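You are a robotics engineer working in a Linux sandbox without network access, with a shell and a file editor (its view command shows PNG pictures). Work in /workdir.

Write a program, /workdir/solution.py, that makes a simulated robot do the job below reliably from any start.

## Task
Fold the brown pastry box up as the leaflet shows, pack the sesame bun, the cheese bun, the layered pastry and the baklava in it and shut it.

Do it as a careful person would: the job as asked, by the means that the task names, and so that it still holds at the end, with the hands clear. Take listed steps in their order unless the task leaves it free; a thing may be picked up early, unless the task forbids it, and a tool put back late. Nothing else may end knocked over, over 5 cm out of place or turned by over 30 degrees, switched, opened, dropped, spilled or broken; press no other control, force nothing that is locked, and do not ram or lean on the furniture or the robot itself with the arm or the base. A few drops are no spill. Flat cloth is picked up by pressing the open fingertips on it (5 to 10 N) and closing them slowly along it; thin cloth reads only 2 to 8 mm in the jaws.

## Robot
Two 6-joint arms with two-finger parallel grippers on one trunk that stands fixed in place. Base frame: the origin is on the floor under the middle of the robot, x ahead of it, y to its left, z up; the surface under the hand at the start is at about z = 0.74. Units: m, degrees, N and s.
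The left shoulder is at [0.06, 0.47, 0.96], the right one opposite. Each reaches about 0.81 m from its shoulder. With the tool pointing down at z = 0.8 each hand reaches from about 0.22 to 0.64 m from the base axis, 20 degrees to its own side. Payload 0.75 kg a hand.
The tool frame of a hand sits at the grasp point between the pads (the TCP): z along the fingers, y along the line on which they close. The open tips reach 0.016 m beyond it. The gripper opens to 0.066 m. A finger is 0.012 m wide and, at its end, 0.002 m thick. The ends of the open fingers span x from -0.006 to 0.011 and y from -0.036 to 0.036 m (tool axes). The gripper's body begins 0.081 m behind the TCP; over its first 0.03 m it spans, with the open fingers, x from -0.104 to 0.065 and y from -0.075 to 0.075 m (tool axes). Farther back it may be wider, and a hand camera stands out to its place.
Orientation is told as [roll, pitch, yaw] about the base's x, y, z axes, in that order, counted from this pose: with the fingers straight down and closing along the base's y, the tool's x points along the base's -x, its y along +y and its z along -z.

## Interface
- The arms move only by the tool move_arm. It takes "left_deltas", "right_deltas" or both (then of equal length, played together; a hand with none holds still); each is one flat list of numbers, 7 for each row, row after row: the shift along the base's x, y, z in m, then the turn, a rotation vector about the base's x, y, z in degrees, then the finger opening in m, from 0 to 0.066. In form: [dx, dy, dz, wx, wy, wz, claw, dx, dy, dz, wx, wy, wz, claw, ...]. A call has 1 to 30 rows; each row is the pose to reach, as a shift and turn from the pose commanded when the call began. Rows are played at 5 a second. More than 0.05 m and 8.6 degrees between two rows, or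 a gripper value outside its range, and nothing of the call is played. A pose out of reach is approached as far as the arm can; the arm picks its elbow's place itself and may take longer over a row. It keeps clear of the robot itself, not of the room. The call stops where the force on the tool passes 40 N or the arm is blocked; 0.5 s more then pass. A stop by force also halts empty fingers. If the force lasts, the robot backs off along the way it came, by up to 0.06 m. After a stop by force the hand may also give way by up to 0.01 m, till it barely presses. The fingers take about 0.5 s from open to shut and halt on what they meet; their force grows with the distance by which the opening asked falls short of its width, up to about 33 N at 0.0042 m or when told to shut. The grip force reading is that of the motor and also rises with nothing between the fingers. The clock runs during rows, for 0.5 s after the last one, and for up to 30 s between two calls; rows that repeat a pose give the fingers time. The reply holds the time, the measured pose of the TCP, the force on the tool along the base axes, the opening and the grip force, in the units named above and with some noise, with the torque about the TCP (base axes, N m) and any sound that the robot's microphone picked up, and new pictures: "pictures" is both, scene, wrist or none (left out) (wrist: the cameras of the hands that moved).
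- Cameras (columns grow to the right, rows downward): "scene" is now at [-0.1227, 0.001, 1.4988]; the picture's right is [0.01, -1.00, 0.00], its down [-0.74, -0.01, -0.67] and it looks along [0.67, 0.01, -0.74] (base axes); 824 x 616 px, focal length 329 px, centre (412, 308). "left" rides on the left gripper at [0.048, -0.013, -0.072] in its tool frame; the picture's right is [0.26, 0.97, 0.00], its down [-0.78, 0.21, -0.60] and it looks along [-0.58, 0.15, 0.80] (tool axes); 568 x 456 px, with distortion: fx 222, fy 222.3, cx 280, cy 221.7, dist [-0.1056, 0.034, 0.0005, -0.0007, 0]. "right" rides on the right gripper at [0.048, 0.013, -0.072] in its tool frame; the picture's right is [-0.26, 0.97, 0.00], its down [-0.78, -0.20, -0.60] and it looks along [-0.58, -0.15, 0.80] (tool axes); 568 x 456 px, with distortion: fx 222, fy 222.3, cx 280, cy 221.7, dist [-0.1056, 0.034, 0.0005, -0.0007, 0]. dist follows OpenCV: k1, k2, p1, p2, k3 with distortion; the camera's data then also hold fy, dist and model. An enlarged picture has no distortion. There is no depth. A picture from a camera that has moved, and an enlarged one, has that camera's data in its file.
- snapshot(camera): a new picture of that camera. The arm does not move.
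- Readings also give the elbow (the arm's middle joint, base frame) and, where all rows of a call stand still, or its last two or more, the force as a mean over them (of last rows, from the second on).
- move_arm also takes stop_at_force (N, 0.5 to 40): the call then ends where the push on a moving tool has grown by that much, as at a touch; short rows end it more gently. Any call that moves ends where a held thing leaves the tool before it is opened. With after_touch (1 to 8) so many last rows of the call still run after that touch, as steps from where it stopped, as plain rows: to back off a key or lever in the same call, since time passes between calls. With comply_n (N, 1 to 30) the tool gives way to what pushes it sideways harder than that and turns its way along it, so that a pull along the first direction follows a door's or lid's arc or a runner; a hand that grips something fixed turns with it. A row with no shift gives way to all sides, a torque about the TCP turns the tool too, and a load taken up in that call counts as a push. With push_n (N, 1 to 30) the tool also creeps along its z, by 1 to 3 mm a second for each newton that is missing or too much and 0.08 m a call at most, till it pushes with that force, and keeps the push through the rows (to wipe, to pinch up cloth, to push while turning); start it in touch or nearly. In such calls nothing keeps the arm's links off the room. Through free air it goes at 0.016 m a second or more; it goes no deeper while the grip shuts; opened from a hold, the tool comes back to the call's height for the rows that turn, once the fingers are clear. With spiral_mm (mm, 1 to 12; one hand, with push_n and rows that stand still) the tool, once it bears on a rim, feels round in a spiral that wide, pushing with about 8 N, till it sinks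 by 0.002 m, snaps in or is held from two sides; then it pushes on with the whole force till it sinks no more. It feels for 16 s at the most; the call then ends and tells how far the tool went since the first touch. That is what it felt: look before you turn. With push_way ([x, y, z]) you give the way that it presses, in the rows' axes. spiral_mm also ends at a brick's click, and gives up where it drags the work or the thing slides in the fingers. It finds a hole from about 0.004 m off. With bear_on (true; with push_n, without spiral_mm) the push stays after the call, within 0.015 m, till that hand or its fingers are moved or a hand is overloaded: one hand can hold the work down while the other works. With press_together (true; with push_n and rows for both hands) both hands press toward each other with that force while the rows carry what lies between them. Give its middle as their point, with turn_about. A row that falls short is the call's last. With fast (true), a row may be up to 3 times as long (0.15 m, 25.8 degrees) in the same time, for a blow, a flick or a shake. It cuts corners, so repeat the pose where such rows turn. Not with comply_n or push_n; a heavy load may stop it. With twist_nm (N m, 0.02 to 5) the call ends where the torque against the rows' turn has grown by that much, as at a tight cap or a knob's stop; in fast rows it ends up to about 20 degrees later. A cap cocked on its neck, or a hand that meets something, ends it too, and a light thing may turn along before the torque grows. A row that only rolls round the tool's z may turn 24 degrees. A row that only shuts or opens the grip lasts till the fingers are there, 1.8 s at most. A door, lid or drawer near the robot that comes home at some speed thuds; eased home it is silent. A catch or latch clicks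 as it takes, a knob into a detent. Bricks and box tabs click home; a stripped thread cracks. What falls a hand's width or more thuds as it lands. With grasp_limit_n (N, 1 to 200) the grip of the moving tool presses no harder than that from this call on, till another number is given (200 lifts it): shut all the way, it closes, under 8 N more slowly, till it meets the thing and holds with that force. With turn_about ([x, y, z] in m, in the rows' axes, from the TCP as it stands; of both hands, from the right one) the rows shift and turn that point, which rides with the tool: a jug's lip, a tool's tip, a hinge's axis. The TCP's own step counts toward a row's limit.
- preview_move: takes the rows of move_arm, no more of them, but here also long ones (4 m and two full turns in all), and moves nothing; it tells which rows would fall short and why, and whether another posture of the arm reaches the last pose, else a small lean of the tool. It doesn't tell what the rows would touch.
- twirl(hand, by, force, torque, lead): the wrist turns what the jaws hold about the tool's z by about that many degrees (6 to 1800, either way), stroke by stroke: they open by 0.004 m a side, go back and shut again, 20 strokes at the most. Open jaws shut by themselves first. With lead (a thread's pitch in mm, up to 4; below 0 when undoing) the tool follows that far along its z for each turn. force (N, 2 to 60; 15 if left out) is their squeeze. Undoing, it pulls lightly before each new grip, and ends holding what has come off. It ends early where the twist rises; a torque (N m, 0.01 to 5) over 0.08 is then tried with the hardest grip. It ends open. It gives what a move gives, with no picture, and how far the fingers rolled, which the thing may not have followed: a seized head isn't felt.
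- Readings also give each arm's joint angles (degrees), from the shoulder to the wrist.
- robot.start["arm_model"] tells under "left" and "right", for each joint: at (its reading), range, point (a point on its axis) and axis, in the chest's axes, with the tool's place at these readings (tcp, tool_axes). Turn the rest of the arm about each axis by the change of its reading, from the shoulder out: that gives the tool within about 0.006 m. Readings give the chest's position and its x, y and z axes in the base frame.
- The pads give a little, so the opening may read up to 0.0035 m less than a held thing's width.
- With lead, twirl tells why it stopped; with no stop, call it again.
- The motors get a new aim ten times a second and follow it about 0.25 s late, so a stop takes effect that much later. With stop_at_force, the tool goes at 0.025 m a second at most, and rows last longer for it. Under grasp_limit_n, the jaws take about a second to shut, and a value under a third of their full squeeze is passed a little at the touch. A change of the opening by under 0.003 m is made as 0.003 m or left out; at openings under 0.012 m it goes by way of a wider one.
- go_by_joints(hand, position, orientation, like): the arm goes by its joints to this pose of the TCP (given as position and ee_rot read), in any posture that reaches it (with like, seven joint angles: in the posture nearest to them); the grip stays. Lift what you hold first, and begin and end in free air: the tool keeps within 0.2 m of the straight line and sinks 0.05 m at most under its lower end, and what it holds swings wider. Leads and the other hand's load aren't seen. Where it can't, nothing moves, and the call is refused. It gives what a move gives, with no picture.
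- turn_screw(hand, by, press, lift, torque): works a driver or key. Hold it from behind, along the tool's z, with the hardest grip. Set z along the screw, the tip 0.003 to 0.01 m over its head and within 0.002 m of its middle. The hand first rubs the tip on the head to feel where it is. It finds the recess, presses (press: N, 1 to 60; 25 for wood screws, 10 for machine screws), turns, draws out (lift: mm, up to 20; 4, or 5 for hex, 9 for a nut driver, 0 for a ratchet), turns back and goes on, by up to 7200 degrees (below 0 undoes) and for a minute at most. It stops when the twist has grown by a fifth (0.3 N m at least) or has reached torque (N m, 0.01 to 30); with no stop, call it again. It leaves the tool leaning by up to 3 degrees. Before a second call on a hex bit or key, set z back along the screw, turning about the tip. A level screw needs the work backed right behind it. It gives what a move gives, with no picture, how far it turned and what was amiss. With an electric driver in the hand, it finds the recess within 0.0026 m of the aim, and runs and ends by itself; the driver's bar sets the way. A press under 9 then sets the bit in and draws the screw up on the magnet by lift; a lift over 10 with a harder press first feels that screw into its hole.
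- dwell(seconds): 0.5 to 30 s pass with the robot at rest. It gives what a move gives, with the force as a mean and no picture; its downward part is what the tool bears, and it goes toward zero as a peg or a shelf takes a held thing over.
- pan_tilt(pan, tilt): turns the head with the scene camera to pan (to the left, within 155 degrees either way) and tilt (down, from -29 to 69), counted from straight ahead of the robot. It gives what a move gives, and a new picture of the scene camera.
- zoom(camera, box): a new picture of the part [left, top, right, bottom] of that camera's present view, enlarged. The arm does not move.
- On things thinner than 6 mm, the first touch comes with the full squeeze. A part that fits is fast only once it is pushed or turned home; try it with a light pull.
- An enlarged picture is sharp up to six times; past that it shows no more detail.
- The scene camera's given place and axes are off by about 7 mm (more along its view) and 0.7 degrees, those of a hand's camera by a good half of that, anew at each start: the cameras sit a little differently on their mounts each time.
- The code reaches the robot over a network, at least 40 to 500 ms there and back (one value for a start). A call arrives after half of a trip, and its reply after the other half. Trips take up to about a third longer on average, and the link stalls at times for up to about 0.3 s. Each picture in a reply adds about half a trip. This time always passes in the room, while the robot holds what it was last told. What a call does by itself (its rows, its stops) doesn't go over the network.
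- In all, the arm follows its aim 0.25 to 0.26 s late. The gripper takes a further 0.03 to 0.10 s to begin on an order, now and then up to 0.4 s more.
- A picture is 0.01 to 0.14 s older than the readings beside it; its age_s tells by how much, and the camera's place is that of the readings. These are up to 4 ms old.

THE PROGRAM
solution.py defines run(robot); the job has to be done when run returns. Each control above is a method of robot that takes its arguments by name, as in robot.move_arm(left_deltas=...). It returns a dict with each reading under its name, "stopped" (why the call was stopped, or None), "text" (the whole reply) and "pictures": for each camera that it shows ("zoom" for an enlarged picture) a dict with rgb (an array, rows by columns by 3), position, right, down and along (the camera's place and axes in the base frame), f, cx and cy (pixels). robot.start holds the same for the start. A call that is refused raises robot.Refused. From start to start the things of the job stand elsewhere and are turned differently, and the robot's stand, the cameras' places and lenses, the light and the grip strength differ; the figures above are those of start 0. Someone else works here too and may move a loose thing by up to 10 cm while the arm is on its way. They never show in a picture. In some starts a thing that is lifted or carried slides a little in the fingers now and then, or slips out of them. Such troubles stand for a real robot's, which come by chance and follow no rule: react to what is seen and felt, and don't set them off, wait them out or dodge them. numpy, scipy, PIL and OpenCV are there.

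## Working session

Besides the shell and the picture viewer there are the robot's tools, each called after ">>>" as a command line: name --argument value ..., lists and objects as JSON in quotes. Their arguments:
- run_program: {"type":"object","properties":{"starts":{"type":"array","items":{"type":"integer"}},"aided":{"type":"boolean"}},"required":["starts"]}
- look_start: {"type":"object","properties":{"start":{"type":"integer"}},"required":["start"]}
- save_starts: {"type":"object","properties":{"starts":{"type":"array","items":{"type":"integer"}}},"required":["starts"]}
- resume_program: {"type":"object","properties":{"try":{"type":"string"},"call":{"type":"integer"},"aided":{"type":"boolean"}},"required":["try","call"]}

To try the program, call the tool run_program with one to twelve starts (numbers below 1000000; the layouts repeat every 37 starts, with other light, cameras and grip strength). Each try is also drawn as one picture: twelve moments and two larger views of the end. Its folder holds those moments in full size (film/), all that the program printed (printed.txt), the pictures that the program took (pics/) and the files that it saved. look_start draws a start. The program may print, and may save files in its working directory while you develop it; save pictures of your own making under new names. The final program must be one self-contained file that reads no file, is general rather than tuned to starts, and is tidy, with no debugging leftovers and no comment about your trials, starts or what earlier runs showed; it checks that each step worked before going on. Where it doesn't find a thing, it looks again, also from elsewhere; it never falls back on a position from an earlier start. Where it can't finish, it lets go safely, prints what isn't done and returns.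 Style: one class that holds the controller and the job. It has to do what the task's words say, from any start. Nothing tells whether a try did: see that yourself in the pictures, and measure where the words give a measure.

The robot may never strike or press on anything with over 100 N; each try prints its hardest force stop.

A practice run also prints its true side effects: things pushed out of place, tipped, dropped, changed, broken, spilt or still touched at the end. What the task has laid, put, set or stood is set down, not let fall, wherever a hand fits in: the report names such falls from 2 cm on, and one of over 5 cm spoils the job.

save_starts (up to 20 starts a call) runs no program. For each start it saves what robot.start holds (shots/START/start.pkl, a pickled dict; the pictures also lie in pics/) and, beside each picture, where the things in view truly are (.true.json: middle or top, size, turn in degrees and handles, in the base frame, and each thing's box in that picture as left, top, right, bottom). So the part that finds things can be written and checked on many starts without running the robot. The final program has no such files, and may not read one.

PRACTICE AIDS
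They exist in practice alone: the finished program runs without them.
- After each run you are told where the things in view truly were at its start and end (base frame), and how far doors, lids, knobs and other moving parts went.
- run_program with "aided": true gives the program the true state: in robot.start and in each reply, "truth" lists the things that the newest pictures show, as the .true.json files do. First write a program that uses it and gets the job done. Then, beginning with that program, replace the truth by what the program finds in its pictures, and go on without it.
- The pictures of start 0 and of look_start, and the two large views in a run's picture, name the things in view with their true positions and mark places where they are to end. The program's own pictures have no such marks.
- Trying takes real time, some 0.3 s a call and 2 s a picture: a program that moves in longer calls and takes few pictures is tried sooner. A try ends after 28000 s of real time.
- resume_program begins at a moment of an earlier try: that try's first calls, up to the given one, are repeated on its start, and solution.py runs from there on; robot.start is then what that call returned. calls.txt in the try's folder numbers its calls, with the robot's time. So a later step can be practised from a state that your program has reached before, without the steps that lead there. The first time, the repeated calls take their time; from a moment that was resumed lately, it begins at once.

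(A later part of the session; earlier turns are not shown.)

```bash
cd /workdir && sed -n 1,380p src/d_job.py
```

```text
    # ------------------------------------------------------------ holding and sliding the box

    def hover(self, hand, p, R, gap, finger=0, watch=False):
        """Brings the tip to p from above; with watch, only if the box is still where it was."""
        height = self.clear_height(hand)
        if self.hands[hand].p[2] < height - 0.005:
            self.lift(hand)
        self.steer_finger(hand, finger)
        above = vec(p[0], p[1], max(p[2], height))
        self.travel({hand: dict(p=above, R=self.eased(hand, above, R, gap), gap=gap)})
        if watch:
            self.confirm_box()
        self.move({hand: dict(p=p, R=self.eased(hand, p, R, gap))})
        if p[2] < height - 0.01 and np.linalg.norm(self.miss(hand)) > 0.01:
            raise Setback(f"the {hand} hand has met something on its way down")

    def confirm_box(self):
        before = self.box
        self.look()
        if apart(before, self.box) > 0.008:
            raise Setback("the box has been moved")

    def press_down(self, hand, x, y, R, force, gap=0.0, height=CARD):
        """Sets the fingertips on the card and leaves them pressing."""
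        self.steer_finger(hand, 0)
        spot = self.at(x, y, height + self.tip_clearance(hand, R))
        self.hover(hand, spot + 0.014 * Z, R, gap, watch=True)
        self.move({hand: [dict(p=spot), dict(push=-force / 2 * Z), dict(push=-force * Z)]}, step=0.005)
        excess, state = self.reading[hand + "_ft_force"][2] - force - 8, self.hands[hand]
        if excess > 3:
            state.sent = state.sent[0] - excess / STIFFEST * Z, state.sent[1]
            self.move({hand: {}})

    def crowding(self, place, spare):
        """How deep the box at (x, y, yaw), with further points that need room, would reach into other things."""
        points = apply(flat_pose(*place), np.vstack([card_points(np.eye(4), self.folds)[::2], *spare]))
        return np.maximum(0.012 - room_at(self.room, points), 0).max()

    def station(self, xs, ys, spare=(), inset=0.045):
        """The free place that is nearest to the first x and y, within the bounds that follow and well on the table."""
        xs = np.maximum(xs, self.edge + inset)
        places = [vec(x, y, 0) for x in np.arange(xs[1], xs[2] + 0.001, 0.005) for y in np.arange(ys[1], ys[2] + 0.001, 0.005)]
        return min(places, key=lambda place: 8 * self.crowding(place, spare) + np.hypot(place[0] - xs[0], place[1] - ys[0]))

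    def route(self, goal):
        """Motions of the box step by step to a goal, on a way bent round what is in between."""
        start = place_of(self.box)
        shares = np.linspace(0, 1, 3 + int(apart(self.box, flat_pose(*goal)) / 0.025))[1:, None]
        routes = [(start + (goal - start) * shares + vec(x, y, 0) * np.sin(np.pi * shares), np.hypot(x, y))
                  for x in (0, -0.03, 0.03) for y in (0, -0.02, 0.02, 0.04)]
        places = min(routes, key=lambda route: np.mean([self.crowding(place, ()) for place in route[0]]) + route[1] / 40)[0]
        return [flat_pose(*place) @ np.linalg.inv(self.box) for place in places]

    def dragging_track(self, first, goal):
        return [first] + [first + CREEP * (apply(motion, first) - first) for motion in self.route(goal)]

    def dragging_spot(self, hand, goal):
        """Where and how a fingertip presses on the flat blank to drag it; None if the arm does not reach that far."""
        y = 0.18 if hand == LEFT else -0.168
        x = np.clip(0.36 - self.at(0, y)[0], -0.04, 0.055)
        try:
            return x, y, self.reaching(hand, self.dragging_track(self.at(x, y), goal), 45 if hand == LEFT else 20, reach=0.58)
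        except Setback:
            return None

    def drag(self, goal, force=9):
        """It takes both hands to turn the flat blank; the left one alone can only draw it nearer."""
        start = place_of(self.box)
        goal = start + (goal - start) * min(1, 0.11 / apart(self.box, flat_pose(*goal)))
        spots = {hand: spot for hand in MIRROR for spot in [self.dragging_spot(hand, goal)] if spot}
        if len(spots) < 2:
            goal[2] = start[2]
        paths = {}
        for hand, spot in spots.items():
            self.press_down(hand, *spot, force)
        for hand in spots:
            track = self.dragging_track(self.hands[hand].p, goal)
            paths[hand] = [dict(p=b, push=force * (0.45 * unit(b - a) - Z)) for a, b in zip(track, track[1:])]
            paths[hand].append(dict(push=-force * Z))
        self.move(paths, step=0.04)
        self.box = flat_pose(*goal)
        self.lift(*spots)

    def grip_wall(self, p, R, force=20):
        self.hover(LEFT, p, R, 0.026, watch=True)
        self.move({LEFT: dict(gap=0.0)}, hold=5, grasp_limit_n=force)

    def release_wall(self):
        self.move({LEFT: [dict(push=NONE), dict(gap=0.026), {}]}, hold=1)
        self.park(LEFT)

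    def lead(self, goal):
        """Slides the box by one of its standing sides."""
        self.park(RIGHT)
        e, state = -1 if self.folds[SIDE[-1]] > 75 and self.box[0, 3] > 0.44 else 1, self.hands[LEFT]
        spot = self.at(e * (SIDE_X + 0.04 * cos_sin(self.folds[SIDE[e]])[0]), 0, 0.04)
        self.grip_wall(spot, self.eased(LEFT, spot, self.leaning(0, 0, 90), 0))
        self.move({LEFT: [dict(p=apply(motion, state.p), R=motion[:3, :3] @ state.R) for motion in self.route(goal)]},
                  step=0.015, twist=4, hold=2)
        self.box = flat_pose(*goal)
        self.release_wall()

    def bring_to(self, goal, slack=0.012):
        """Slides the box to a place unless it is there already."""
        for _ in range(7):
            if apart(self.box, flat_pose(*goal)) < slack:
                return
            if self.folds[SIDE[1]] > 75:
                self.lead(goal)
            else:
                self.drag(goal)
            self.look()
        if apart(self.box, flat_pose(*goal)) > 2 * slack:
            raise Setback("the box does not slide to where it is needed")

    def hold_floor(self):
        """Presses on the floor between the raised sides, with the left hand leaning away from the right one."""
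        if not self.pressing(LEFT) or np.linalg.norm(self.in_box(self.tip(LEFT)) - vec(0, 0.026, 0)) > 0.011:
            self.press_down(LEFT, 0, 0.026, self.leaning(10, 22, 90), 18)
            self.look()

    def until(self, done, action, tries, trouble):
        """Repeats an action, which ends with a look at its outcome, until it is done."""
        for _ in range(tries):
            if done():
                return
            try:
                action()
            except Setback as setback:
                print(f"Starting over, as {setback}.")
                self.let_go()
                self.take_stock()
        if not done():
            raise Setback(trouble)

    def take_stock(self):
        """Looks at the box after a step was broken off, with the creases in question that were being folded."""
        if self.room is not None:
            self.look(*self.questions)

    def check(self, *hands):
        """Parks the hands and looks at the creases that are being folded."""
        self.park(*hands)
        self.look(*self.questions)

    # ------------------------------------------------------------ sides and ears

    def tipped(self, p, R, hinge, out, tilt):
        """A grip that is given in the box's frame, once the floor is tipped about one of its creases."""
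        turned = turn(tilt * np.cross(Z, out))
        return dict(p=self.at(*(hinge + turned @ (p - hinge))), R=self.box[:3, :3] @ turned @ R)

    def expect_grip(self, least):
        if self.gap(LEFT) < least:
            raise Setback("the box has slipped out of the jaws")

    def crease_by_tipping(self, panel, hinge, out, spot, lean, R):
        """The right hand keeps a flat panel on the table while the left one tips the floor up by the far side."""
        self.park(RIGHT)
        grip = vec(SIDE_X + 0.04 * cos_sin(self.folds[SIDE[1]])[0], 0.05, 0.04), R
        self.grip_wall(**self.tipped(*grip, hinge, out, 0))
        self.press_down(RIGHT, *spot, self.leaning(*lean, -90), 20)
        self.move({LEFT: [self.tipped(*grip, hinge - 0.002 * out, out, tilt) for tilt in range(5, 51, 5)]}, hold=20)
        self.expect_grip(0.0008)
        self.move({LEFT: [self.tipped(*grip, hinge, out, tilt) for tilt in range(45, 19, -5)]})
        self.move({RIGHT: [dict(push=NONE), dict(p=self.hands[RIGHT].p - 0.08 * self.hands[RIGHT].R[:, 2])]})
        self.move({LEFT: [self.tipped(*grip, hinge, out, tilt) for tilt in (15, 10, 6, 3, 0)]})
        self.release_wall()
        self.folds[panel] = 20
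        self.check(RIGHT)

    def pry(self, e, y, force):
        """Pushes one open finger against the edge of a low side and lifts the edge by friction."""
        R, inward, length = self.leaning(e * 8, 0, 90), self.way(-e, 0), 0.0535
        finger, rest = -int(np.sign(R[:, 1] @ inward)), max(self.folds[SIDE[e]], 0)
        self.steer_finger(LEFT, finger)
        c0, s0 = cos_sin(rest)
        below = min(length * s0, 0.012)
        down = -5 * Z if below < 0.012 else NONE
        edge = self.at(e * (SIDE_X + length * c0 - 0.14 * below), y, length * s0 - below + self.tip_clearance(LEFT, R))
        self.hover(LEFT, edge - inward * 0.01 + 0.014 * Z, R, FULL_GAP, finger)
        holding = self.hands[RIGHT].push
        self.move({LEFT: [dict(p=edge - inward * 0.01), dict(push=down), dict(p=edge),
                          dict(push=inward * force / 2 + down), dict(push=inward * force + 0.8 * down)],
                   RIGHT: [{}, {}, {}, dict(push=holding - inward * force / 4), dict(push=holding - inward * force / 2)]},
                  step=0.005)
        start = self.tip(LEFT)
        arc = [dict(p=start, push=force * inward)]
        for k, (c, s) in enumerate(zip(*cos_sin(np.linspace(rest, min(rest + 40, 55), 9)[1:]))):
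            arc.append(dict(p=start + length * ((c0 - c) * inward + (s - s0) * Z), push=np.interp(k, (3, 7), (force, 6)) * inward))
        self.move({LEFT: arc, RIGHT: [{}] * 6 + [dict(push=holding)]}, hold=1)
        if self.miss(LEFT) @ inward < 0.009:
            return True
        self.move({LEFT: [dict(push=NONE), dict(p=edge - inward * 0.012 + 0.05 * Z)]})
        self.lift(LEFT)
        self.look(angles_of(SIDE[e], 0, 45), hands=[LEFT])
        return False

    def behind(self, hinge, out, radius, angle, force=2.0):
        """A fingertip behind a panel that it pushes over, round a crease of the floor."""
        c, s = cos_sin(angle)
        along, normal = c * out + s * Z, c * Z - s * out
        return dict(p=self.at(*(hinge + along * radius + (Z - normal) * CARD / 2)), push=force * self.way(*normal))

    def raise_side(self, e):
        """Folds a side nearly flat onto the floor, since the crease gives back two fifths of it."""
        self.questions = angles_of(SIDE[e], 0, 114), angles_of(EAR[e, 1], -69, 30), angles_of(EAR[e, -1], -69, 30)
        flat = self.folds[SIDE[e]] < 14
        if e > 0:
            self.bring_to(self.station((0.355, 0.33, 0.37), (0.17, 0.16, 0.195), [vec(0.16, 0, 0)]))
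        else:
            self.bring_to(self.station((0.4, 0.385, 0.41), (0.165, 0.15, 0.185), inset=0.135 if flat else 0.045), 0.008)
        if e < 0 and flat:
            return self.crease_by_tipping(SIDE[e], -SIDE_X * X, -X, (-0.107, -0.05), (-4, -30), self.leaning(0, 0, -90, False))
        self.park(LEFT)
        x, y, lean = (-0.018, -0.04, (0, -32)) if e > 0 else (0.018, -0.075, (-5, -32))
        y = max(y - 1.3 * max(wrist_reach(RIGHT, self.at(x, y), self.leaning(*lean, 0)) - 0.579, 0), -0.086)
        self.press_down(RIGHT, x, y, self.reaching(RIGHT, [self.at(x, y)], 0, lean, 0.583), 22)
        self.look()
        hinge, out, rest = vec(e * SIDE_X, 0.005, 0), e * X, self.folds[SIDE[e]]
        if rest > 45:
            R = self.leaning(e * 8, 0, 90)
            spot = hinge + out * (WALL * max(cos_sin(rest)[0], 0.2) + 0.014) + Z * max(0.006, 0.044 * cos_sin(rest - 25)[1])
            self.hover(LEFT, self.at(*spot), R, 0.06, int(np.sign(R[:, 1] @ self.way(*out))))
        elif not any(self.pry(e, hinge[1], np.interp(self.folds[SIDE[e]], (12, 20), (force, 6))) for force in (16, 18, 18, 18)):
            raise Setback("the side could not be lifted")
        path = [dict(self.behind(hinge + 0.02 * share * Y, out, 0.044, angle), gap=0.06 - 0.04 * share)
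                for angle in np.linspace(max(rest, 52), 136, 10) for share in [np.interp(angle, (55, 110), (0, 1))]]
        hinge = hinge + 0.02 * Y
        path += [self.behind(hinge, out, 0.044, angle, force) for angle, force in ((143, 6), (150, 10), (150, 10), (157, 13))]
        self.move({LEFT: path}, hold=2)
        ears_yield = self.miss(LEFT)[2] < 0.005
        self.move({LEFT: self.behind(hinge, out, 0.044, 163, 16) if ears_yield else {}}, hold=20)
        self.move({LEFT: [self.behind(hinge, out, 0.046, angle, 0) for angle in (150, 135, 120, 105, 90, 78)]})
        self.folds[[SIDE[e], EAR[e, 1], EAR[e, -1]]] = 94, -40, -40
        self.check(LEFT, RIGHT)

    def raise_sides(self):
        for e in (1, -1):
            self.until(lambda: self.folds[SIDE[e]] > 86, lambda: self.raise_side(e), 8, "a side does not stay up")

    def on_panel(self, panel, angles, point, along, normal):
        """Tip and tool for jaws that straddle a panel at a point, all given in the flat blank."""
        T = panel_poses(self.box, with_angles(self.folds, angles))[panel]
        return dict(p=apply(T, point), R=T[:3, :3] @ tool_axes(along, normal))

    def on_ear(self, e, f, angle, side=94):
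        """Jaws that straddle an ear from above; the hand's camera swings round the far side."""
        c, s = cos_sin(np.interp(angle, (60, 100), (24, 0)) if f < 0 else 0)
        return self.on_panel(EAR[e, f], {EAR[e, f]: angle, SIDE[e]: side}, vec(e * 0.118, f * 0.125, 0), vec(-e * c, f * s, 0), -f * Z)

    def fold_ear(self, e, f):
        self.questions = angles_of(SIDE[e], 69, 108), angles_of(EAR[e, f], -69, 114)
        if not self.pressing(RIGHT):
            self.bring_to(self.station((0.395, 0.355, 0.4), (0.175, 0.17, 0.215), [vec(0.13, 0, 0)]), 0.018)
            self.park(LEFT)
            self.press_down(RIGHT, 0, -0.19, self.leaning(0, -28, -90), 16, 0.05)
            self.look()
        rest, top = self.folds[EAR[e, f]], 158 if f > 0 else 154
        start = max(rest, -15)
        grip, spot = self.on_ear(e, f, start), self.on_ear(e, f, rest, self.folds[SIDE[e]])["p"]
        self.hover(LEFT, spot + 0.04 * Z, grip["R"], 0.045)
        self.move({LEFT: [dict(p=spot), dict(p=grip["p"], gap=0.0)]}, step=0.015, hold=4, grasp_limit_n=12)
        self.move({LEFT: [self.on_ear(e, f, angle) for angle in np.linspace(start, top, 23)[1:]]}, twist=8.2, hold=12)
        back = [self.on_ear(e, f, angle) for angle in np.linspace(top, 0.56 * top, 10)[1:]]
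        self.move({LEFT: back + [dict(gap=0.02), {}, dict(p=back[-1]["p"] + 0.07 * Z)]}, twist=8.2)
        self.folds[EAR[e, f]] = 0.56 * top
        self.check(LEFT)

    def fold_ears(self):
        for e, f in ((1, 1), (-1, 1), (1, -1), (-1, -1)):
            self.until(lambda: self.folds[EAR[e, f]] > 76, lambda: self.fold_ear(e, f), 4, "an ear does not stay in")
        self.park(RIGHT)

    # ------------------------------------------------------------ front wall

    def across_front(self, outward, sideways=0):
        """Tool that closes across the front wall, leaning out from the wall and along it."""
        return self.box[:3, :3] @ turn(outward * X) @ turn(sideways * Y) @ self.leaning(0, 0, 0, False)

    def crease_front_wall(self):
        self.questions = [front_angles(np.arange(0, 60, 1.5), ((0, 0), (5, 5)))]
        self.bring_to(self.station((0.35, 0.335, 0.36), (0.145, 0.125, 0.165)), 0.014)
        self.crease_by_tipping(FRONT, -END_Y * Y, -Y, (-0.015, -0.118), (0, -30), self.leaning(0, 30, 90, False))

    def inner_wall_is_creased(self):
        return self.folds[TOP] + self.folds[INNER] > 65

    def roll_pose(self, front, over, lean, reach):
        """One fingertip on the inner wall near its end, the other behind the front wall.

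        A straight inner wall takes the front wall along; with a creased one, the other finger has to stand it up.
        """
        top, creased = min(0.8 * over, 90), self.inner_wall_is_creased()
        folds = with_angles(self.folds, {FRONT: front, TOP: top, INNER: over - top})
        p, (c, s) = apply(panel_poses(np.eye(4), folds)[INNER], vec(0, -0.152 - reach, -CARD / 2)), cos_sin(over)
        slack = 0.001 if creased else np.interp(over, (135, 165), (0.008, 0.001))
        lowest = 0.012 if creased or front > 88 else 0.034
        gap = (p[1] + END_Y + CARD / 2 + slack) / cos_sin(lean)[0] if front > 88 and over > 80 else max(1.6 * (p[2] - lowest), 0.012)
        push = (self.way(0, 1) if creased else self.way(0, c, -s)) * np.interp(over, (20, 60, 140, 165), (0, 4, 4, 0))
        return dict(p=self.at(*p), R=self.across_front(lean, np.interp(lean, (0, 30), (-32, 0))), gap=min(gap, 0.064), push=push)

    def stand_front_wall_up(self):
        """Gives the angle by which the inner wall is rolled over afterwards."""
        front, creased = self.folds[FRONT] - np.interp(self.folds[FRONT], (20, 55), (12, 0)), self.inner_wall_is_creased()
        fronts = np.r_[np.arange(front, 84, 8), 88]
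        overs = 160 - fronts if creased else np.full(len(fronts), max(self.folds[TOP] + self.folds[INNER] - 12, 12))
        reaches = np.full(len(fronts), 0.045) if creased else np.interp(fronts - front, (0, 16), (0.046, 0.042))
        path = [self.roll_pose(angle, over, 40 if creased else 35, reach) for angle, over, reach in zip(fronts, overs, reaches)]
        self.hover(RIGHT, path[0]["p"] + self.way(0, -0.022, 0.005 * creased), path[0]["R"], path[0]["gap"], 1)
        self.move({RIGHT: path}, step=0.015)
        if self.miss(RIGHT)[2] > 0.012:
            raise Setback("a fingertip has caught on the front wall")
        return overs[-1]

    def roll_inner_wall(self):
        """Raises the front wall, rolls the inner wall over the ears and squeezes the two together."""
        self.bring_to(self.station((0.35, 0.335, 0.36), (0.145, 0.125, 0.165)), 0.016)
        self.hold_floor()
        over = self.stand_front_wall_up()
        stages = ((35, 35, 0.043), (55, 34, 0.043), (75, 32, 0.043), (90, 26, 0.042), (105, 18, 0.042), (120, 10, 0.042),
                  (135, 5, 0.042), (150, 2, 0.042), (160, 0, 0.041), (170, 0, 0.038), (180, 0, 0.034))
        path = [self.roll_pose(90, *stage) for stage in stages if stage[0] > over + 5 for _ in range(1 + (stage[0] >= 120))]
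        self.move({RIGHT: path}, step=0.01, twist=6, grasp_limit_n=200)
        self.move({RIGHT: dict(gap=0.004)}, hold=5)
        if self.gap(RIGHT) < 0.0125 and self.miss(RIGHT)[2] < 0.01:
            self.steer_finger(RIGHT, 0)
            self.move({RIGHT: dict(p=self.tip(RIGHT), gap=0.009)}, hold=3)
            self.draw_down(RIGHT)
            self.folds[[FRONT, TOP, INNER]] = 90, 78, 101
        self.leave_front_wall(RIGHT)

    def draw_down(self, hand):
        """With the lightest grip that keeps it shut, the jaws slide down the rolled wall and take the inner wall along."""
        for force in (7, 10, 13, 17):
            self.move({hand: dict(gap=0.0)}, hold=4, grasp_limit_n=force)
            if self.gap(hand) < 0.0094:
                break
        self.move({hand: dict(p=vec(*self.hands[hand].p[:2], TABLE + 0.013), push=-(force + 5) * Z)}, step=0.003, hold=2)

    def leave_front_wall(self, hand):
        """Opens the jaws so far that an inner wall that springs out does not catch on them."""
        self.steer_finger(hand, 0)
        held = self.hands[hand].p
        self.move({hand: [dict(push=NONE), dict(gap=0.014, p=held), {}, {}, dict(gap=0.05, p=held + self.way(0, 0.001, 0.006)), {}]})
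        self.lift(hand)
        self.check(LEFT, RIGHT)

    def seat_tabs(self):
        """Presses on the wall's top, which squares it and drives the tabs home; if they do not click, squeezes the wall again."""
        self.folds[[FRONT, TOP, INNER]] = 90
        self.press_down(RIGHT, 0, -0.082, self.leaning(0, -30, -90), 15, 0.06, height=WALL + CARD)
        self.move({RIGHT: [dict(push=-force * Z) for force in (20, 20, 24, 24, 28)]}, hold=5)
        self.check(RIGHT)
        self.locked = self.clicks >= 2
        if not self.locked and self.folds[FRONT] > 80:
            self.hover(LEFT, self.at(0, -0.088, 0.022), self.across_front(0), 0.026, watch=True)
            self.draw_down(LEFT)
            self.leave_front_wall(LEFT)

    def work_on_front_wall(self):
        sprung = front_angles(range(15, 76, 3), [(top, inner) for top in (5, 30, 55) for inner in range(5, 80, 10)])
        self.questions = [sprung + front_angles((87, 90), ((75, 104), (90, 90)))]
        if self.folds[FRONT] < 15:
            self.crease_front_wall()
        elif self.folds[FRONT] < 80 and self.clicks < 2:
            self.roll_inner_wall()
        else:
            self.seat_tabs()

    def build_front_wall(self):
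        self.until(lambda: self.locked, self.work_on_front_wall, 10, "the front wall does not lock")
        self.folds[[FRONT, TOP, INNER, *SIDE.values()]] = 90

    # ------------------------------------------------------------ back wall and lid

    def rise(self):
        return self.folds[BACK] + self.folds[LID]
```

```bash
cd /workdir && sed -n 381,700p src/d_job.py; cat src/dev.py; cat mk2.py
```

```text
    def on_front_wall(self, tilt):
        """Jaws across the rolled wall, with the tray tipped about its back edge."""
        grip = self.tipped(vec(0, -0.088, 0.03), self.leaning(0, 0, 0, False), END_Y * Y, Y, tilt)
        return dict(grip, p=grip["p"] + min(tilt / 5000, 0.003) * Z)

    def crease_back_wall(self):
        """Tips the empty tray against the flat lid, so that the lid stands off the table afterwards."""
        self.questions = [lid_angles(0, 45)]
        self.bring_to(self.station((0.35, 0.335, 0.37), (0.15, 0.135, 0.17)), 0.02)
        self.grip_wall(**self.on_front_wall(0))
        self.move({LEFT: [self.on_front_wall(tilt) for tilt in range(5, 66, 5)]}, hold=8)
        self.expect_grip(0.004)
        self.move({LEFT: [self.on_front_wall(tilt) for tilt in (*range(60, 5, -5), 7, 4, 2, 0)]})
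        self.release_wall()
        self.folds[BACK] = 17
        self.check()

    def hold_front_wall(self):
        if not self.pressing(RIGHT):
            self.bring_to(self.station((0.35, 0.335, 0.37), (0.14, 0.13, 0.16)), 0.024)
            self.press_down(RIGHT, 0, -0.087, self.leaning(0, -47, -90), 16, 0.06, height=WALL + CARD)
            self.look()

    def behind_lid(self, rise, reach, lean):
        """A fingertip on the outer face of the lid, with the back wall as far up as it goes before the lid bends."""
        back = min(rise, np.interp(rise, (0, 20, 100), (0, 12, 90)))
        T = panel_poses(self.box, with_angles(self.folds, {BACK: back, LID: rise - back}))[LID]
        return dict(p=apply(T, vec(0, LID_START + reach, -CARD / 2)), R=self.leaning(0, lean, 0))

    def raise_lid(self):
        """Gets a finger under the lid and pushes it up until the back wall stands."""
        self.questions = [lid_angles(0, 100)]
        self.hold_front_wall()
        rest = np.clip(self.rise() - 5, 6, 30)
        start = self.behind_lid(rest, 0.245, 30)
        self.hover(LEFT, start["p"], start["R"], FULL_GAP, 1)
        stages = ((rest + 2, 0.215, 30), (rest + 14, 0.205, 30), (48, 0.195, 30), (58, 0.18, 25), (72, 0.165, 12),
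                  (86, 0.16, 0), (100, 0.16, 0), (115, 0.165, 0), (126, 0.165, 0))
        rising = [self.behind_lid(*stage) for stage in stages]
        self.move({LEFT: rising}, hold=12)
        self.move({LEFT: rising[:2:-1]})
        self.move({LEFT: dict(p=self.hands[LEFT].p - 0.085 * self.hands[LEFT].R[:, 2])})
        self.folds[[BACK, LID]] = 37, 15
        self.check(LEFT)

    def against(self, panel, angles, y, R, off=0.0):
        """The edges of both fingertips on the outer face of the lid or the flap."""
        T = panel_poses(self.box, with_angles(self.folds, angles))[panel]
        return dict(p=apply(T, vec(0, y, -CARD / 2 - off - TIP_HALF_WIDTH * abs(R[:, 0] @ T[:3, 2]))), R=R)

    def on_lid(self, back, lid, reach, lean=15, off=0.0):
        return self.against(LID, {BACK: back, LID: lid}, LID_START + reach, self.leaning(0, lean, 90), off)

    def get_behind_lid(self):
        """Brings the left hand behind the raised lid; gives its way from there, on which the back wall stands up first."""
        back, lid = self.folds[[BACK, LID]]
        start = self.on_lid(back, lid, 0.15, 60, 0.02)
        self.hover(LEFT, start["p"] - 0.075 * start["R"][:, 2], start["R"], 0.04)
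        stages = [(back, lid, 0.13, 60), (45, 25, 0.1, 50), (58, 28, 0.07, 40), (68, 28, 0.04, 32), (80, 30, 0.025, 25),
                  (90, 32, 0.025, 20), (90, 32, 0.025, 20), (90, 45, 0.03), (90, 52, 0.05), (90, 60, 0.09)]
        return [start] + [self.on_lid(*stage) for stage in stages if stage[0] >= back]

    def crease_lid(self):
        """Folds the lid well over the tray, so that it stays about upright afterwards."""
        self.questions = lid_angles(30, 115), angles_of(FLAP, -78, 30)
        self.hold_front_wall()
        path = self.get_behind_lid() + [self.on_lid(90, 65 if self.rise() < 60 else 73, 0.11)]
        self.move({LEFT: path}, step=0.02, hold=12)
        self.move({LEFT: path[::-1]})
        self.folds[[BACK, LID, FLAP]] = 44, 32, -48
        self.check(LEFT)

    def raise_back_wall(self):
        self.until(lambda: self.rise() > 10, self.crease_back_wall, 3, "the back wall does not take a crease")
        self.until(lambda: self.rise() > 42, self.raise_lid, 4, "the back wall does not come up")
        self.until(lambda: self.rise() > 68, self.crease_lid, 4, "the back wall does not stay up")

    def on_wing(self, e, angle, slant, back=0.0, lower=0.0):
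        """Jaws that straddle a wing from above, slanted away from the lid, with the lid lowered by some degrees."""
        c, s = cos_sin(slant)
        along, point = vec(-e * s, -c, 0), vec(e * (LID_X + np.interp(slant, (20, 45), (0.028, 0.035))), 0.285, 0)
        lid = {panel: self.folds[panel] * (1 - lower / self.rise()) for panel in (BACK, LID)}
        return self.on_panel(WING[e], {WING[e]: angle, **lid}, point - along * back, along, -e * Z)

    def fold_wing(self, e):
        """A first, steep grip folds the wing most of the way; only a slanted one can take it nearly flat.

        A lid that stands too steep for the arm's reach is bent back meanwhile.
        """
        self.questions = lid_angles(max(self.rise() - 30, 0), self.rise() + 20), angles_of(WING[e], -12, 114), angles_of(FLAP, -78, 30)
        self.hold_front_wall()
        rest, excess = self.folds[WING[e]], min(self.rise() - 74, 24) if self.rise() > 80 else 0
        slant, top, force = (20, 136, 20) if rest < 55 or e > 0 and self.rise() > 85 else (45, 162, 200)
        self.hover(LEFT, **self.on_wing(e, rest, slant, 0.042), gap=0.04 if rest < 55 else 0.03)
        self.move({LEFT: [self.on_wing(e, rest, slant), dict(gap=0.0)]}, step=0.02, hold=4, grasp_limit_n=force)
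        self.move({LEFT: [self.on_wing(e, rest + (top - rest) * share, slant, lower=2 * excess * share)
                          for share in np.linspace(0, 1, 18)[1:]]}, twist=8.2, hold=12)
        sprung = 0.555 * top
        back = [self.on_wing(e, sprung + (top - sprung) * share, slant, lower=excess * (1 + share)) for share in np.linspace(1, 0, 10)[1:]]
        self.move({LEFT: back + [dict(gap=0.016), {}, self.on_wing(e, sprung, slant, 0.045, excess)]}, twist=8.2)
        self.folds[WING[e]] = sprung
        self.folds[[BACK, LID]] *= 1 - excess / self.rise()
        self.check(LEFT)

    def fold_wings(self):
        for e in (-1, 1):
            self.until(lambda: self.folds[WING[e]] > 87, lambda: self.fold_wing(e), 7, "a wing does not stay folded")

    def on_flap(self, angle, back=0.0):
        """Jaws that straddle the flap from its edge; they lower the lid as they turn, to spare the wrist."""
        lowered = {panel: np.interp(angle, (60, 120), (self.folds[panel], low)) for panel, low in ((BACK, 28), (LID, 8))}
        return self.on_panel(FLAP, {FLAP: angle, **lowered}, vec(0, LID_END + 0.026 + back, 0), -Y, -Z)

    def bend_flap(self):
        self.questions = lid_angles(15, 95), angles_of(FLAP, -78, 114)
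        self.hold_front_wall()
        rest = min(self.folds[FLAP], 70)
        self.hover(LEFT, **self.on_flap(rest, 0.04), gap=0.04)
        self.move({LEFT: [self.on_flap(rest), dict(gap=0.0)]}, step=0.02, hold=4, grasp_limit_n=200)
        self.move({LEFT: [self.on_flap(angle) for angle in np.linspace(rest, 146, 24)[1:]]}, twist=8.2, hold=12)
        back = [self.on_flap(angle) for angle in np.linspace(146, 80, 9)[1:]]
        self.move({LEFT: back + [dict(gap=0.03), {}, self.on_flap(80, 0.04)]}, twist=8.2)
        self.folds[[FLAP, BACK]] = 82, 28
        self.check(LEFT)

    def fold_flap(self):
        self.until(lambda: self.folds[FLAP] > 70, self.bend_flap, 4, "the flap does not stay folded")
        self.park(RIGHT)

    # ------------------------------------------------------------ packing

    def lies_in_box(self, pastry):
        return np.abs(self.in_box(vec(*pastry.xy, TABLE))[:2]).max() < SIDE_X - 0.012 and pastry.lift < 0.018

    def view_from_above(self, middle):
        spot = vec(*middle[:2], TABLE + 0.14)
        self.travel({RIGHT: dict(p=spot, R=self.reaching(RIGHT, [spot], -90, (0, -15)), gap=FULL_GAP)}, hold=2)
        return self.hand_view(RIGHT)

    def count_pastries(self):
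        """Finds the pastries: first in and beside the box, then farther off, then with the right hand's camera."""
        def add(view, middle, span):
            for pastry in find_pastries(view, middle, span):
                same = [other for other in found if other.kind is pastry.kind or np.linalg.norm(other.xy - pastry.xy) < 0.035]
                if len(same) < 1 + (pastry.kind is BUN) and all(np.linalg.norm(other.xy - pastry.xy) > 0.035 for other in found):
                    found.append(pastry)

        found, areas = [], [(self.at(0, 0), 0.075), (vec(0.42, -0.22), 0.24), (vec(0.42, 0.05), 0.24), (vec(0.65, -0.2), 0.24)]
        for middle, span in areas:
            if len(found) < 4:
                add(self.area_view(middle, span), middle, span)
        for middle in (self.at(0, -0.02), self.at(0, -0.18), vec(0.3, -0.15), vec(0.3, -0.3), vec(0.48, -0.25)):
            if len(found) < 4:
                add(self.view_from_above(middle), middle, 0.09)
        if self.unfinished_carries and any(map(self.lies_in_box, found)):
            view = self.view_from_above(self.at(0, -0.02))
            found = [self.lies_in_box(pastry) and find_again(view, pastry) or pastry for pastry in found]
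        return found

    def free_place(self, pastry, packed):
        """The pastry's own place in the box or, if another has come to lie there, the roomiest one."""
        def room(xy):
            sizes = [(other.kind.width + pastry.kind.width, other.kind.length + pastry.kind.length) for other in packed]
            return min([(np.abs(self.in_box(vec(*other.xy, TABLE))[:2] - xy) - np.array(size) / 2).max()
                        for other, size in zip(packed, sizes)] + [0.008])

        own = [xy for kind, xy in PLACES_IN_BOX if kind is pastry.kind]
        limit = vec(0.057, 0.068) - vec(pastry.kind.width, pastry.kind.length) / 2
        grid = [limit * (x, y) for x in np.linspace(-1, 1, 9) for y in np.linspace(-1, 1, 13)]
        return max(own + grid, key=lambda xy: room(xy) - 0.05 * min(np.linalg.norm(xy - spot) for spot in own))

    def carry_path(self, pastry, place, R, swing, tip_by):
        """Waypoints from a grasp to the place in the box: low over the table, and high only over the wall."""
        start, end = vec(*pastry.xy, TABLE + 0.012 + pastry.lift), self.at(*place, 0.013 + 0.03 * abs(np.sin(np.radians(tip_by))))
        axis = unit(np.cross(Z, shoulder(RIGHT) - start))
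        near = np.abs(self.in_box(start)[:2]).max() < 0.16
        before = self.at(place[0] / 2, -0.15, 0.056 + 0.026 * near)
        path = [dict(p=start + up * Z, R=turn(tip_by * axis) @ turn(swing * Z) @ R) for up in (0, max(before[2] - start[2], 0.025))]
        path += [dict(p=before + (path[1]["p"] - before) * left, R=turn(tip_by * left * axis) @ turn(swing * left * Z) @ R)
                 for left in np.linspace(1, 0, 9)[1:]]
        return path + [dict(p=vec(*p[:2], TABLE + 0.082), R=R) for p in (before, end)] + [dict(p=end, R=R)]

    def plan_carry(self, pastry, place):
        """Of the ways that the arm can go, the one that tips the pastry and turns the joints least."""
        options, spot = [], self.at(*place, 0.013)
        for facing in (90, -90):
            for lean in (0, 8, 16, 24):
                R = self.reaching(RIGHT, [spot, spot + 0.07 * Z], facing, (0, -lean), 0.592)
                for swing in (pastry.yaw - yaw_of(self.box)) % 180 + np.arange(-360, 360, 180):
                    for tip_by in (0, 7, -7, 14, -14, 21, 28):
                        path = self.carry_path(pastry, place, R, swing, tip_by)
                        postures = [self.posture(RIGHT, row["p"], row["R"], 0.05) for row in path]
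                        if any(q is None for q in postures) or min(-row["R"][2, 2] for row in path) < cos_sin(33)[0]:
                            continue
                        angles = np.degrees(postures)
                        steps = np.abs(np.diff(angles, axis=0))
                        if steps.max() < 100 and angles[:, 4].min() > 12 and np.abs(angles[:, 5]).max() < 165 and all(
                                clear_of_platform(row["p"], row["R"]) and wrist_reach(RIGHT, row["p"], row["R"]) < 0.594 for row in path):
                            options.append((abs(tip_by) + steps.sum() / 100 + 12 * abs(R[2, 1]) + 5 * abs(R[2, 0]), R, swing, tip_by))
                            break
        if not options:
            raise Setback(f"the {pastry.kind.name} is out of reach")
        return min(options, key=lambda option: option[0])[1:]

    def look_down_on(self, pastry, grasp, height):
        """The pastry as the hand's camera sees it from above the grasp."""
        self.move({RIGHT: dict(p=grasp["p"] + height * Z, R=grasp["R"])}, hold=2)
        self.settle(RIGHT)
        seen = find_again(self.hand_view(RIGHT), pastry)
        if seen is None:
            raise Setback(f"the {pastry.kind.name} is no longer where it was")
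        return seen

    def pack_one(self, pastry, place):
        R, swing, tip_by = self.plan_carry(pastry, place)
        grasp = self.carry_path(pastry, place, R, swing, tip_by)[0]
        self.hover(RIGHT, grasp["p"] + 0.088 * Z, grasp["R"], FULL_GAP)
        for height in (0.075, 0.04):
            seen = self.look_down_on(pastry, grasp, height)
            pastry, swing = seen, swing + (seen.yaw - pastry.yaw + 90) % 180 - 90
            grasp, *path, end = self.carry_path(pastry, place, R, swing, tip_by)
        self.move({RIGHT: [dict(grasp, p=grasp["p"] + 0.035 * Z), grasp]}, step=0.012, hold=1)
        self.move({RIGHT: dict(gap=0.0)}, hold=6, grasp_limit_n=2.5)
        if self.gap(RIGHT) < 0.6 * pastry.kind.width:
            raise Setback(f"the jaws missed the {pastry.kind.name}")
        self.unfinished_carries += 1
        self.move({RIGHT: path}, carrying=True, hold=1)
        self.settle(RIGHT)
        if self.gap(RIGHT) < 0.5 * pastry.kind.width:
            raise Setback(f"the {pastry.kind.name} has slipped out")
        self.move({RIGHT: end}, step=0.015, hold=2, carrying=True)
        self.move({RIGHT: dict(gap=pastry.kind.width + 0.006)}, hold=2)
        self.unfinished_carries -= 1
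        self.move({RIGHT: dict(p=end["p"] + 0.08 * Z)}, step=0.02)

    def pack_next(self):
        """Packs the next pastry in the task's order: the redder bun has the sesame."""
        self.check(LEFT, RIGHT)
        self.bring_to(self.station((0.35, 0.33, 0.36), (0.1, 0.08, 0.115)), 0.01)
        pastries = self.count_pastries()
        self.packed = [pastry for pastry in pastries if self.lies_in_box(pastry)]
        waiting = [pastry for pastry in pastries if not self.lies_in_box(pastry)]
        if waiting:
            pastry = min(waiting, key=lambda p: (-p.kind.width, -p.redness))
            self.pack_one(pastry, self.free_place(pastry, self.packed))
        elif len(pastries) < 4:
            raise Setback("a pastry is not in sight")

    def pack(self):
        self.questions = [lid_angles(max(self.rise() - 12, 0), self.rise() + 12)]
        self.until(lambda: len(self.packed) == 4, self.pack_next, 14, "not all four pastries are in the box")

    # ------------------------------------------------------------ shutting

    def before_flap(self, lid, angle, reach=0.034, off=0.0):
        return self.against(FLAP, {BACK: 90, LID: lid, FLAP: angle}, LID_END + reach, self.leaning(0, -50, -90), off)

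    def close_lid(self):
        """The left hand stands the back wall up and lowers the lid; the right one stops the tray, then tucks the flap in."""
        self.questions = [lid_angles(15, 186)]
        self.bring_to(self.station((0.35, 0.33, 0.36), (0.1, 0.08, 0.115)), 0.02)
        self.hover(RIGHT, self.at(0, -0.108, 0.03), self.leaning(0, -50, -90), 0.05, watch=True)
        self.move({RIGHT: dict(p=self.at(0, -0.0975, 0.03))}, hold=1)
        self.move({LEFT: self.get_behind_lid() + [self.on_lid(90, 68, 0.12)]}, step=0.02, hold=1)
        self.expect_lid_to_yield()
        self.settle(LEFT)
        self.move({LEFT: {}}, hold=1)
        self.folds[[BACK, LID]] = 85, 73
        self.look(lid_angles(140, 172))
        self.move({RIGHT: [dict(p=self.at(0, -0.115, 0.035)), dict(p=self.at(0, -0.125, 0.08)), self.before_flap(68, 78, off=0.008)]},
                  step=0.02, hold=1)
        self.settle(RIGHT)
        self.move({RIGHT: [self.before_flap(68, angle) for angle in (80, 90, 100, 110, 120)]}, step=0.008, hold=1)
        self.move({LEFT: [self.on_lid(90, angle, 0.12) for angle in (72, 76, 80)],
                   RIGHT: [self.before_flap(72, 120), self.before_flap(76, 120, 0.027)]}, step=0.005, hold=1)
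        self.move({RIGHT: [dict(p=self.at(0, -0.11, 0.075)), dict(p=self.at(0, -0.15, 0.12))]})
        self.move({LEFT: [self.on_lid(90, angle, 0.15) for angle in (85, 90)]}, step=0.005, hold=2)
        self.expect_lid_to_yield()
        self.move({LEFT: [self.on_lid(90, 91, 0.15), dict(push=-5 * Z), dict(push=-10 * Z)]}, step=0.005, hold=6)
        self.move({LEFT: [dict(push=NONE), self.on_lid(90, 82, 0.15)]}, step=0.003, hold=2)
        self.folds[[BACK, LID, FLAP]] = 90, 91, 90
        self.check(LEFT, RIGHT)

    def expect_lid_to_yield(self):
        if self.miss(LEFT)[2] > 0.012:
            raise Setback("the lid has landed on a wall")

    def shut(self):
        self.until(lambda: self.rise() > 175, self.close_lid, 5, "the lid does not stay shut")

    # ------------------------------------------------------------ the job

    def get_ready(self):
        self.until(lambda: self.room is not None, self.calibrate, 5, "the flat box could not be measured")

    def steps(self):
        return (("finding the box", self.get_ready), ("raising the sides", self.raise_sides), ("folding the ears in", self.fold_ears),
                ("building the front wall", self.build_front_wall), ("raising the back wall", self.raise_back_wall),
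                ("folding the wings", self.fold_wings), ("folding the flap", self.fold_flap),
                ("packing the pastries", self.pack), ("shutting the lid", self.shut))

    def run(self):
        steps = self.steps()
        for k, (_, step) in enumerate(steps):
            try:
                step()
            except Setback as setback:
                self.let_go()
                print(f"Stopped, as {setback}. Not done: {', '.join(name for name, _ in steps[k:])}.")
                return
        print("The box is folded, packed and shut.")


def run(robot):
    PastryBoxJob(robot).run()


# ======================= DEV ONLY
import pickle, base64, builtins, sys, traceback, time
np.set_printoptions(precision=1,suppress=True,linewidth=220)
def print(*a):
    with open('log.txt','a') as f: builtins.print(*a,file=f)
TN={'front wall':FRONT,'wall top':TOP,'inner wall':INNER,'back wall':BACK,'lid':LID,'lid flap':FLAP,'right side':7,'left side':8,'right lid wing':9,'left lid wing':10,'right front ear':11,'right back ear':12,'left front ear':13,'left back ear':14}
SN=['B','fw','top','in','bw','lid','flap','S+','S-','W+','W-','E+f','E+b','E-f','E-b']
class Dev(PastryBoxJob):
    def __init__(s,robot):
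        s.n=0; s.T={}; s.quiet=False
        if STATE:
            import zlib; d=pickle.loads(zlib.decompress(base64.b64decode(STATE))); s.unfinished_carries=0; s.edge=.22; s.__dict__.update(d); s.robot=robot; s.reading={**s.reading,**robot.start}
        else: super().__init__(robot)
        s.note(robot.start)
    def mark(s,name):
        d={k:v for k,v in s.__dict__.items() if k not in('robot',)}
        d['reading']={k:v for k,v in s.reading.items() if k not in('pictures','truth')}; d['head']={**s.head,'rgb':np.zeros_like(s.head['rgb'])[:,:,:3]}
        import zlib
        open('state_%s.txt'%name,'w').write('%d %s'%(s.n,base64.b64encode(zlib.compress(pickle.dumps(d))).decode())); print('=====',name,'call',s.n,'t',s.reading['t'])
    def note(s,r):
        for t in r.get('truth') or []:
            o=s.T.get(t['name'])
            if o and not t['name'].startswith('brown') and 'centre' in t and np.linalg.norm(np.array(t['centre'])-o['centre'])>.0025: print('MOVED',t['name'],'[%d..%d]'%(o['n'],s.n),(np.array(t['centre'])-o['centre'])*1e3)
            s.T[t['name'].replace('brown pastry box ','')]={**t,'n':s.n}
    def call(s,control,**kw):
        s.n+=1; r=super().call(control,**kw); s.note(r)
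        snd=[l for l in r['text'].split('\n') if 'sound' in l.lower() or 'click' in l.lower()]
        if snd: print('SOUND',snd)
        if r.get('stopped') or 'short' in r['text']: print('STOPPED',r.get('stopped'),[l for l in r['text'].split('\n') if 'short' in l])
        return r
    def move(s,paths,**kw):
        try: return super().move(paths,**kw)
        finally:
            fr=sys._getframe(1)
            if not s.quiet and s.box is not None and fr.f_code.co_name not in('park','lift','calibrate','travel'): s.show('%s:%d'%(fr.f_code.co_name,fr.f_lineno),paths)
    def show(s,tag,hs=MIRROR):
        for h in hs:
            A=s.box[:3,:3]; print(f'[{s.n}]',tag,h[0],'B',s.in_box(s.tip(h))*1000,'err',s.miss(h)@A*1000,'F',np.array(s.reading[h+'_ft_force'])@A,'g %.1f'%(s.gap(h)*1000),'q',np.round(np.degrees(s.joints(h))).astype(int))
    def truth(s,tag='',fit=None):
        b=s.T.get('brown pastry box',{}); yaw=turn_between(s.box[:3,:3],np.eye(3))[2]
        print('  >',tag,'[%d]'%s.n,'true',b.get('centre'),b.get('yaw'),'tilt',b.get('tilt'),'est-true',(s.box[:2,3]-b['centre'][:2])*1000 if b else s.box[:2,3]*1000,'%.1f'%yaw,'q %.2f'%fit.quality if fit else '',
          ' '.join('%s=%.*f%s%s'%(SN[i],int(i in (1,2,3)),s.T[k]['now'],'' if s.T[k]['n']>=s.n-2 else '?','' if s.T[k]['now']==s.folds[i] else '/%.0f'%s.folds[i]) for k,i in TN.items() if k in s.T and (abs(s.T[k]['now'])>0.9 or abs(s.folds[i])>.9)))
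    def settle(s,h):
        p=s.hands[h].sent[0]; super().settle(h); d=(s.hands[h].sent[0]-p)*1e3
        if np.linalg.norm(d)>3: print('SETTLE',h,d)
    def true_fold(s,i): return s.T[[k for k in TN if TN[k]==i][0]]['now']
    def cheat(s):
        for k,i in TN.items():
            if k in s.T: s.folds[i]=s.T[k]['now']
    def look(s,*a,**kw):
        if sys._getframe(1).f_code.co_name in('check','bring_to','take_stock'): s.area_view(vec(.42,-.2),.2)
        fit=super().look(*a,**kw); s.truth('look:'+sys._getframe(1).f_code.co_name,fit); return fit
    def peek(s,tag=''):
        v=s.box_view(); s.cheat()
        b=s.T.get('brown pastry box',{})
        fit=fit_box([v],s.box,s.folds,(0.02,0.02,1e-4,.01,.01,5),reaches=(30,20,12,8,5,3,3))
        if fit.quality>.5: s.box=flat_pose(*fit.pose[:2,3],turn_between(fit.pose[:3,:3],np.eye(3))[2])
        s.truth(tag,fit)
    def glance(s,tag=''):
        s.box_view(); s.truth(tag)
    def measure_shot(s,view,fit):
        print('shot',view.camera,'q %.2f hits %d'%(fit.quality,fit.hits),None if view.q is None else np.round(np.degrees(view.q))); return PastryBoxJob.measure_shot(view,fit)
    def solve_calibration(s,shots):
        s.sol=None; r=super().solve_calibration(shots); s.sol=(r.cost,np.sqrt(np.diag(np.linalg.inv(r.jac.T@r.jac))),np.linalg.norm(r.fun[30:].reshape(-1,6),axis=1)); return r
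    def count_pastries(s):
        f=super().count_pastries()
        print('  pastries',[(p.kind.name[:3],'%.2f'%p.match,'r%.2f'%p.redness,'l%.0f'%(p.lift*1e3),s.near(p)) for p in f]); return f
    def look_down_on(s,*a):
        p=super().look_down_on(*a); print('  down',p.kind.name,'%.2f'%p.match,'lift %.3f'%p.lift,s.near(p)); return p
    def near(s,p):
        c=[(np.linalg.norm(p.xy-t['centre'][:2]),k,t) for k,t in s.T.items() if k in('sesame bun','cheese bun','layered pastry','baklava')]
        if not c: return np.round(s.in_box(vec(*p.xy,TABLE))[:2]*1000)
        _,k,t=min(c,key=lambda x:x[0]); return '%s %s dyaw %.0f B%s'%(k[:3],(p.xy-t['centre'][:2])*1000,(p.yaw-t['yaw']+90)%180-90,s.in_box(np.array(t['centre']))*1000)
    def plan_carry(s,*a):
        r=super().plan_carry(*a); print('  carry',a[0].kind.name,a[1]*1000,'swing %.0f tip %d'%r[1:],'tool',r[0][:,2]*100); return r
    def bring_to(s,goal,*a):
        print('  bring_to',goal*(1000,1000,1),'from',place_of(s.box)*(1000,1000,1)); super().bring_to(goal,*a)
    def calibrate(s):
        super().calibrate(); print('cal cost %.1f'%s.sol[0],s.sol[2])
        for h in MIRROR: print(h,np.degrees(s.joint_offset[h]),s.mount[h]*[1e3,1e3,1e3,1,1,1])
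        print('scene',s.mount[SCENE]*[1e3,1e3,1e3,1,1,1]); s.truth('cal'); print('edge %.3f'%s.edge)
def run(robot):
    b=Dev(robot)
    try: experiment(b)
    except Exception: print(traceback.format_exc())
def close_up(b,hand,pt,half,name):
    v=b.hand_view(hand); c=np.clip(project(v,pt[None])[0],half+1,np.array([567,455])-half)
    r=b.call('zoom',camera=hand,box=[int(c[0]-half),int(c[1]-half*.8),int(c[0]+half),int(c[1]+half*.8)])
    cv2.imwrite(name,(255*(r['pictures']['zoom']['rgb'][::-1,::-1,2::-1]/255)**.5).astype(np.uint8))
import sys,glob
# mk2.py EXP [RUN STAGE]
parts=sorted(glob.glob('src/[a-z]_*.py'))+['src/dev.py','ex/%s.py'%sys.argv[1]]; st='None'
if len(sys.argv)>2:
    d='runs/'+sys.argv[2]; n,b=open('%s/state_%s.txt'%(d,sys.argv[3])).read().split(); st=repr(b); print('resume',d,'call',n)
open('solution.py','w').write(''.join(open(p).read() for p in parts)+'STATE=%s\n'%st)
```

```bash
cd /workdir && cat ex/full.py ex/front.py; ls runs/099_start24 runs/100_start24 | head -60; sed -n 170,300p runs/099_start24/calls.txt | cut -c1-150
```

```text
def experiment(b):
    steps=b.steps()
    for i in range(getattr(b,'k',0),len(steps)):
        b.k=i; b.mark('s%d'%i)
        try: steps[i][1]()
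        except Setback as e:
            print('FAILED',steps[i][0],e); b.let_go(); b.glance('end'); return
    b.k=len(steps); b.mark('end'); b.glance('end'); print('DONE t',b.reading['t'])
def experiment(b):
    b.build_front_wall(); b.glance('end'); print('DONE',b.clicks)
runs/099_start24:
calls.txt
film
film.png
pics
printed.txt
solution.py

runs/100_start24:
calls.txt
film
film.png
log.txt
pics
printed.txt
solution.py
state_end.txt
state_s0.txt
state_s1.txt
state_s2.txt
state_s3.txt
state_s4.txt
state_s5.txt
state_s6.txt
state_s7.txt
state_s8.txt
170 417.4 s move_arm
171 419.2 s move_arm
172 420.6 s move_arm
173 422.2 s move_arm
174 423.8 s move_arm
175 424.9 s move_arm
176 427.5 s move_arm
177 429.0 s move_arm
178 434.9 s move_arm
179 435.0 s zoom
180 438.7 s move_arm
181 438.8 s zoom
182 440.1 s move_arm
183 441.7 s move_arm
184 441.8 s zoom
185 446.7 s move_arm
186 447.9 s move_arm
187 450.9 s move_arm
188 455.9 s move_arm
189 457.5 s move_arm
190 458.6 s move_arm
191 463.8 s move_arm
192 465.2 s move_arm
193 466.6 s move_arm
194 469.6 s move_arm
195 469.7 s zoom
196 476.0 s move_arm
197 476.1 s zoom
198 477.8 s move_arm
199 479.3 s move_arm
200 479.4 s zoom
201 484.8 s move_arm
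202 485.7 s move_arm
203 488.4 s move_arm
204 493.0 s move_arm
205 494.8 s move_arm
206 496.5 s move_arm
207 498.1 s move_arm
208 499.7 s move_arm
209 504.6 s move_arm
210 504.7 s zoom
211 511.1 s move_arm
212 511.2 s zoom
213 512.7 s move_arm
214 514.3 s move_arm
215 514.4 s zoom
216 519.7 s move_arm
217 520.7 s move_arm
218 522.9 s move_arm
219 525.4 s move_arm
220 529.1 s move_arm
221 530.9 s move_arm
222 532.8 s move_arm
223 534.4 s move_arm
224 536.0 s move_arm
225 537.9 s move_arm
226 539.3 s move_arm
227 540.9 s move_arm
228 545.8 s move_arm
229 545.9 s zoom
230 552.4 s move_arm
231 552.5 s zoom
232 554.0 s move_arm
233 555.6 s move_arm
234 555.7 s zoom
235 561.0 s move_arm
236 562.0 s move_arm
237 564.0 s move_arm
238 566.9 s move_arm
239 569.5 s move_arm
240 571.2 s move_arm
241 573.1 s move_arm
242 574.6 s move_arm
243 576.2 s move_arm
244 578.0 s move_arm
245 579.3 s move_arm
246 580.9 s move_arm
247 585.9 s move_arm
248 585.9 s zoom
249 593.2 s move_arm
250 593.2 s zoom
251 594.6 s move_arm
252 597.0 s move_arm
253 598.3 s move_arm
254 599.9 s move_arm
255 601.2 s move_arm
256 605.0 s move_arm
257 605.1 s zoom
258 608.4 s move_arm
259 608.5 s zoom
260 610.1 s move_arm
261 611.6 s move_arm
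262 611.7 s zoom
263 617.1 s move_arm
264 618.1 s move_arm
265 620.0 s move_arm
266 623.1 s move_arm
267 625.0 s move_arm
268 627.5 s move_arm
269 629.3 s move_arm
270 631.2 s move_arm
271 633.2 s move_arm
272 634.8 s move_arm
273 636.8 s move_arm
274 638.1 s move_arm
275 639.7 s move_arm
276 644.7 s move_arm
277 644.7 s zoom
278 651.1 s move_arm
279 651.2 s zoom
280 652.7 s move_arm
281 654.3 s move_arm
282 654.4 s zoom
283 659.7 s move_arm
284 660.7 s move_arm
285 662.6 s move_arm
286 666.0 s move_arm
287 668.2 s move_arm
288 670.2 s move_arm
289 672.0 s move_arm
290 674.0 s move_arm
291 675.9 s move_arm
292 677.5 s move_arm
293 679.5 s move_arm
294 680.9 s move_arm
295 682.5 s move_arm
296 687.5 s move_arm
297 687.5 s zoom
298 693.8 s move_arm
299 693.8 s zoom
300 695.4 s move_arm
```

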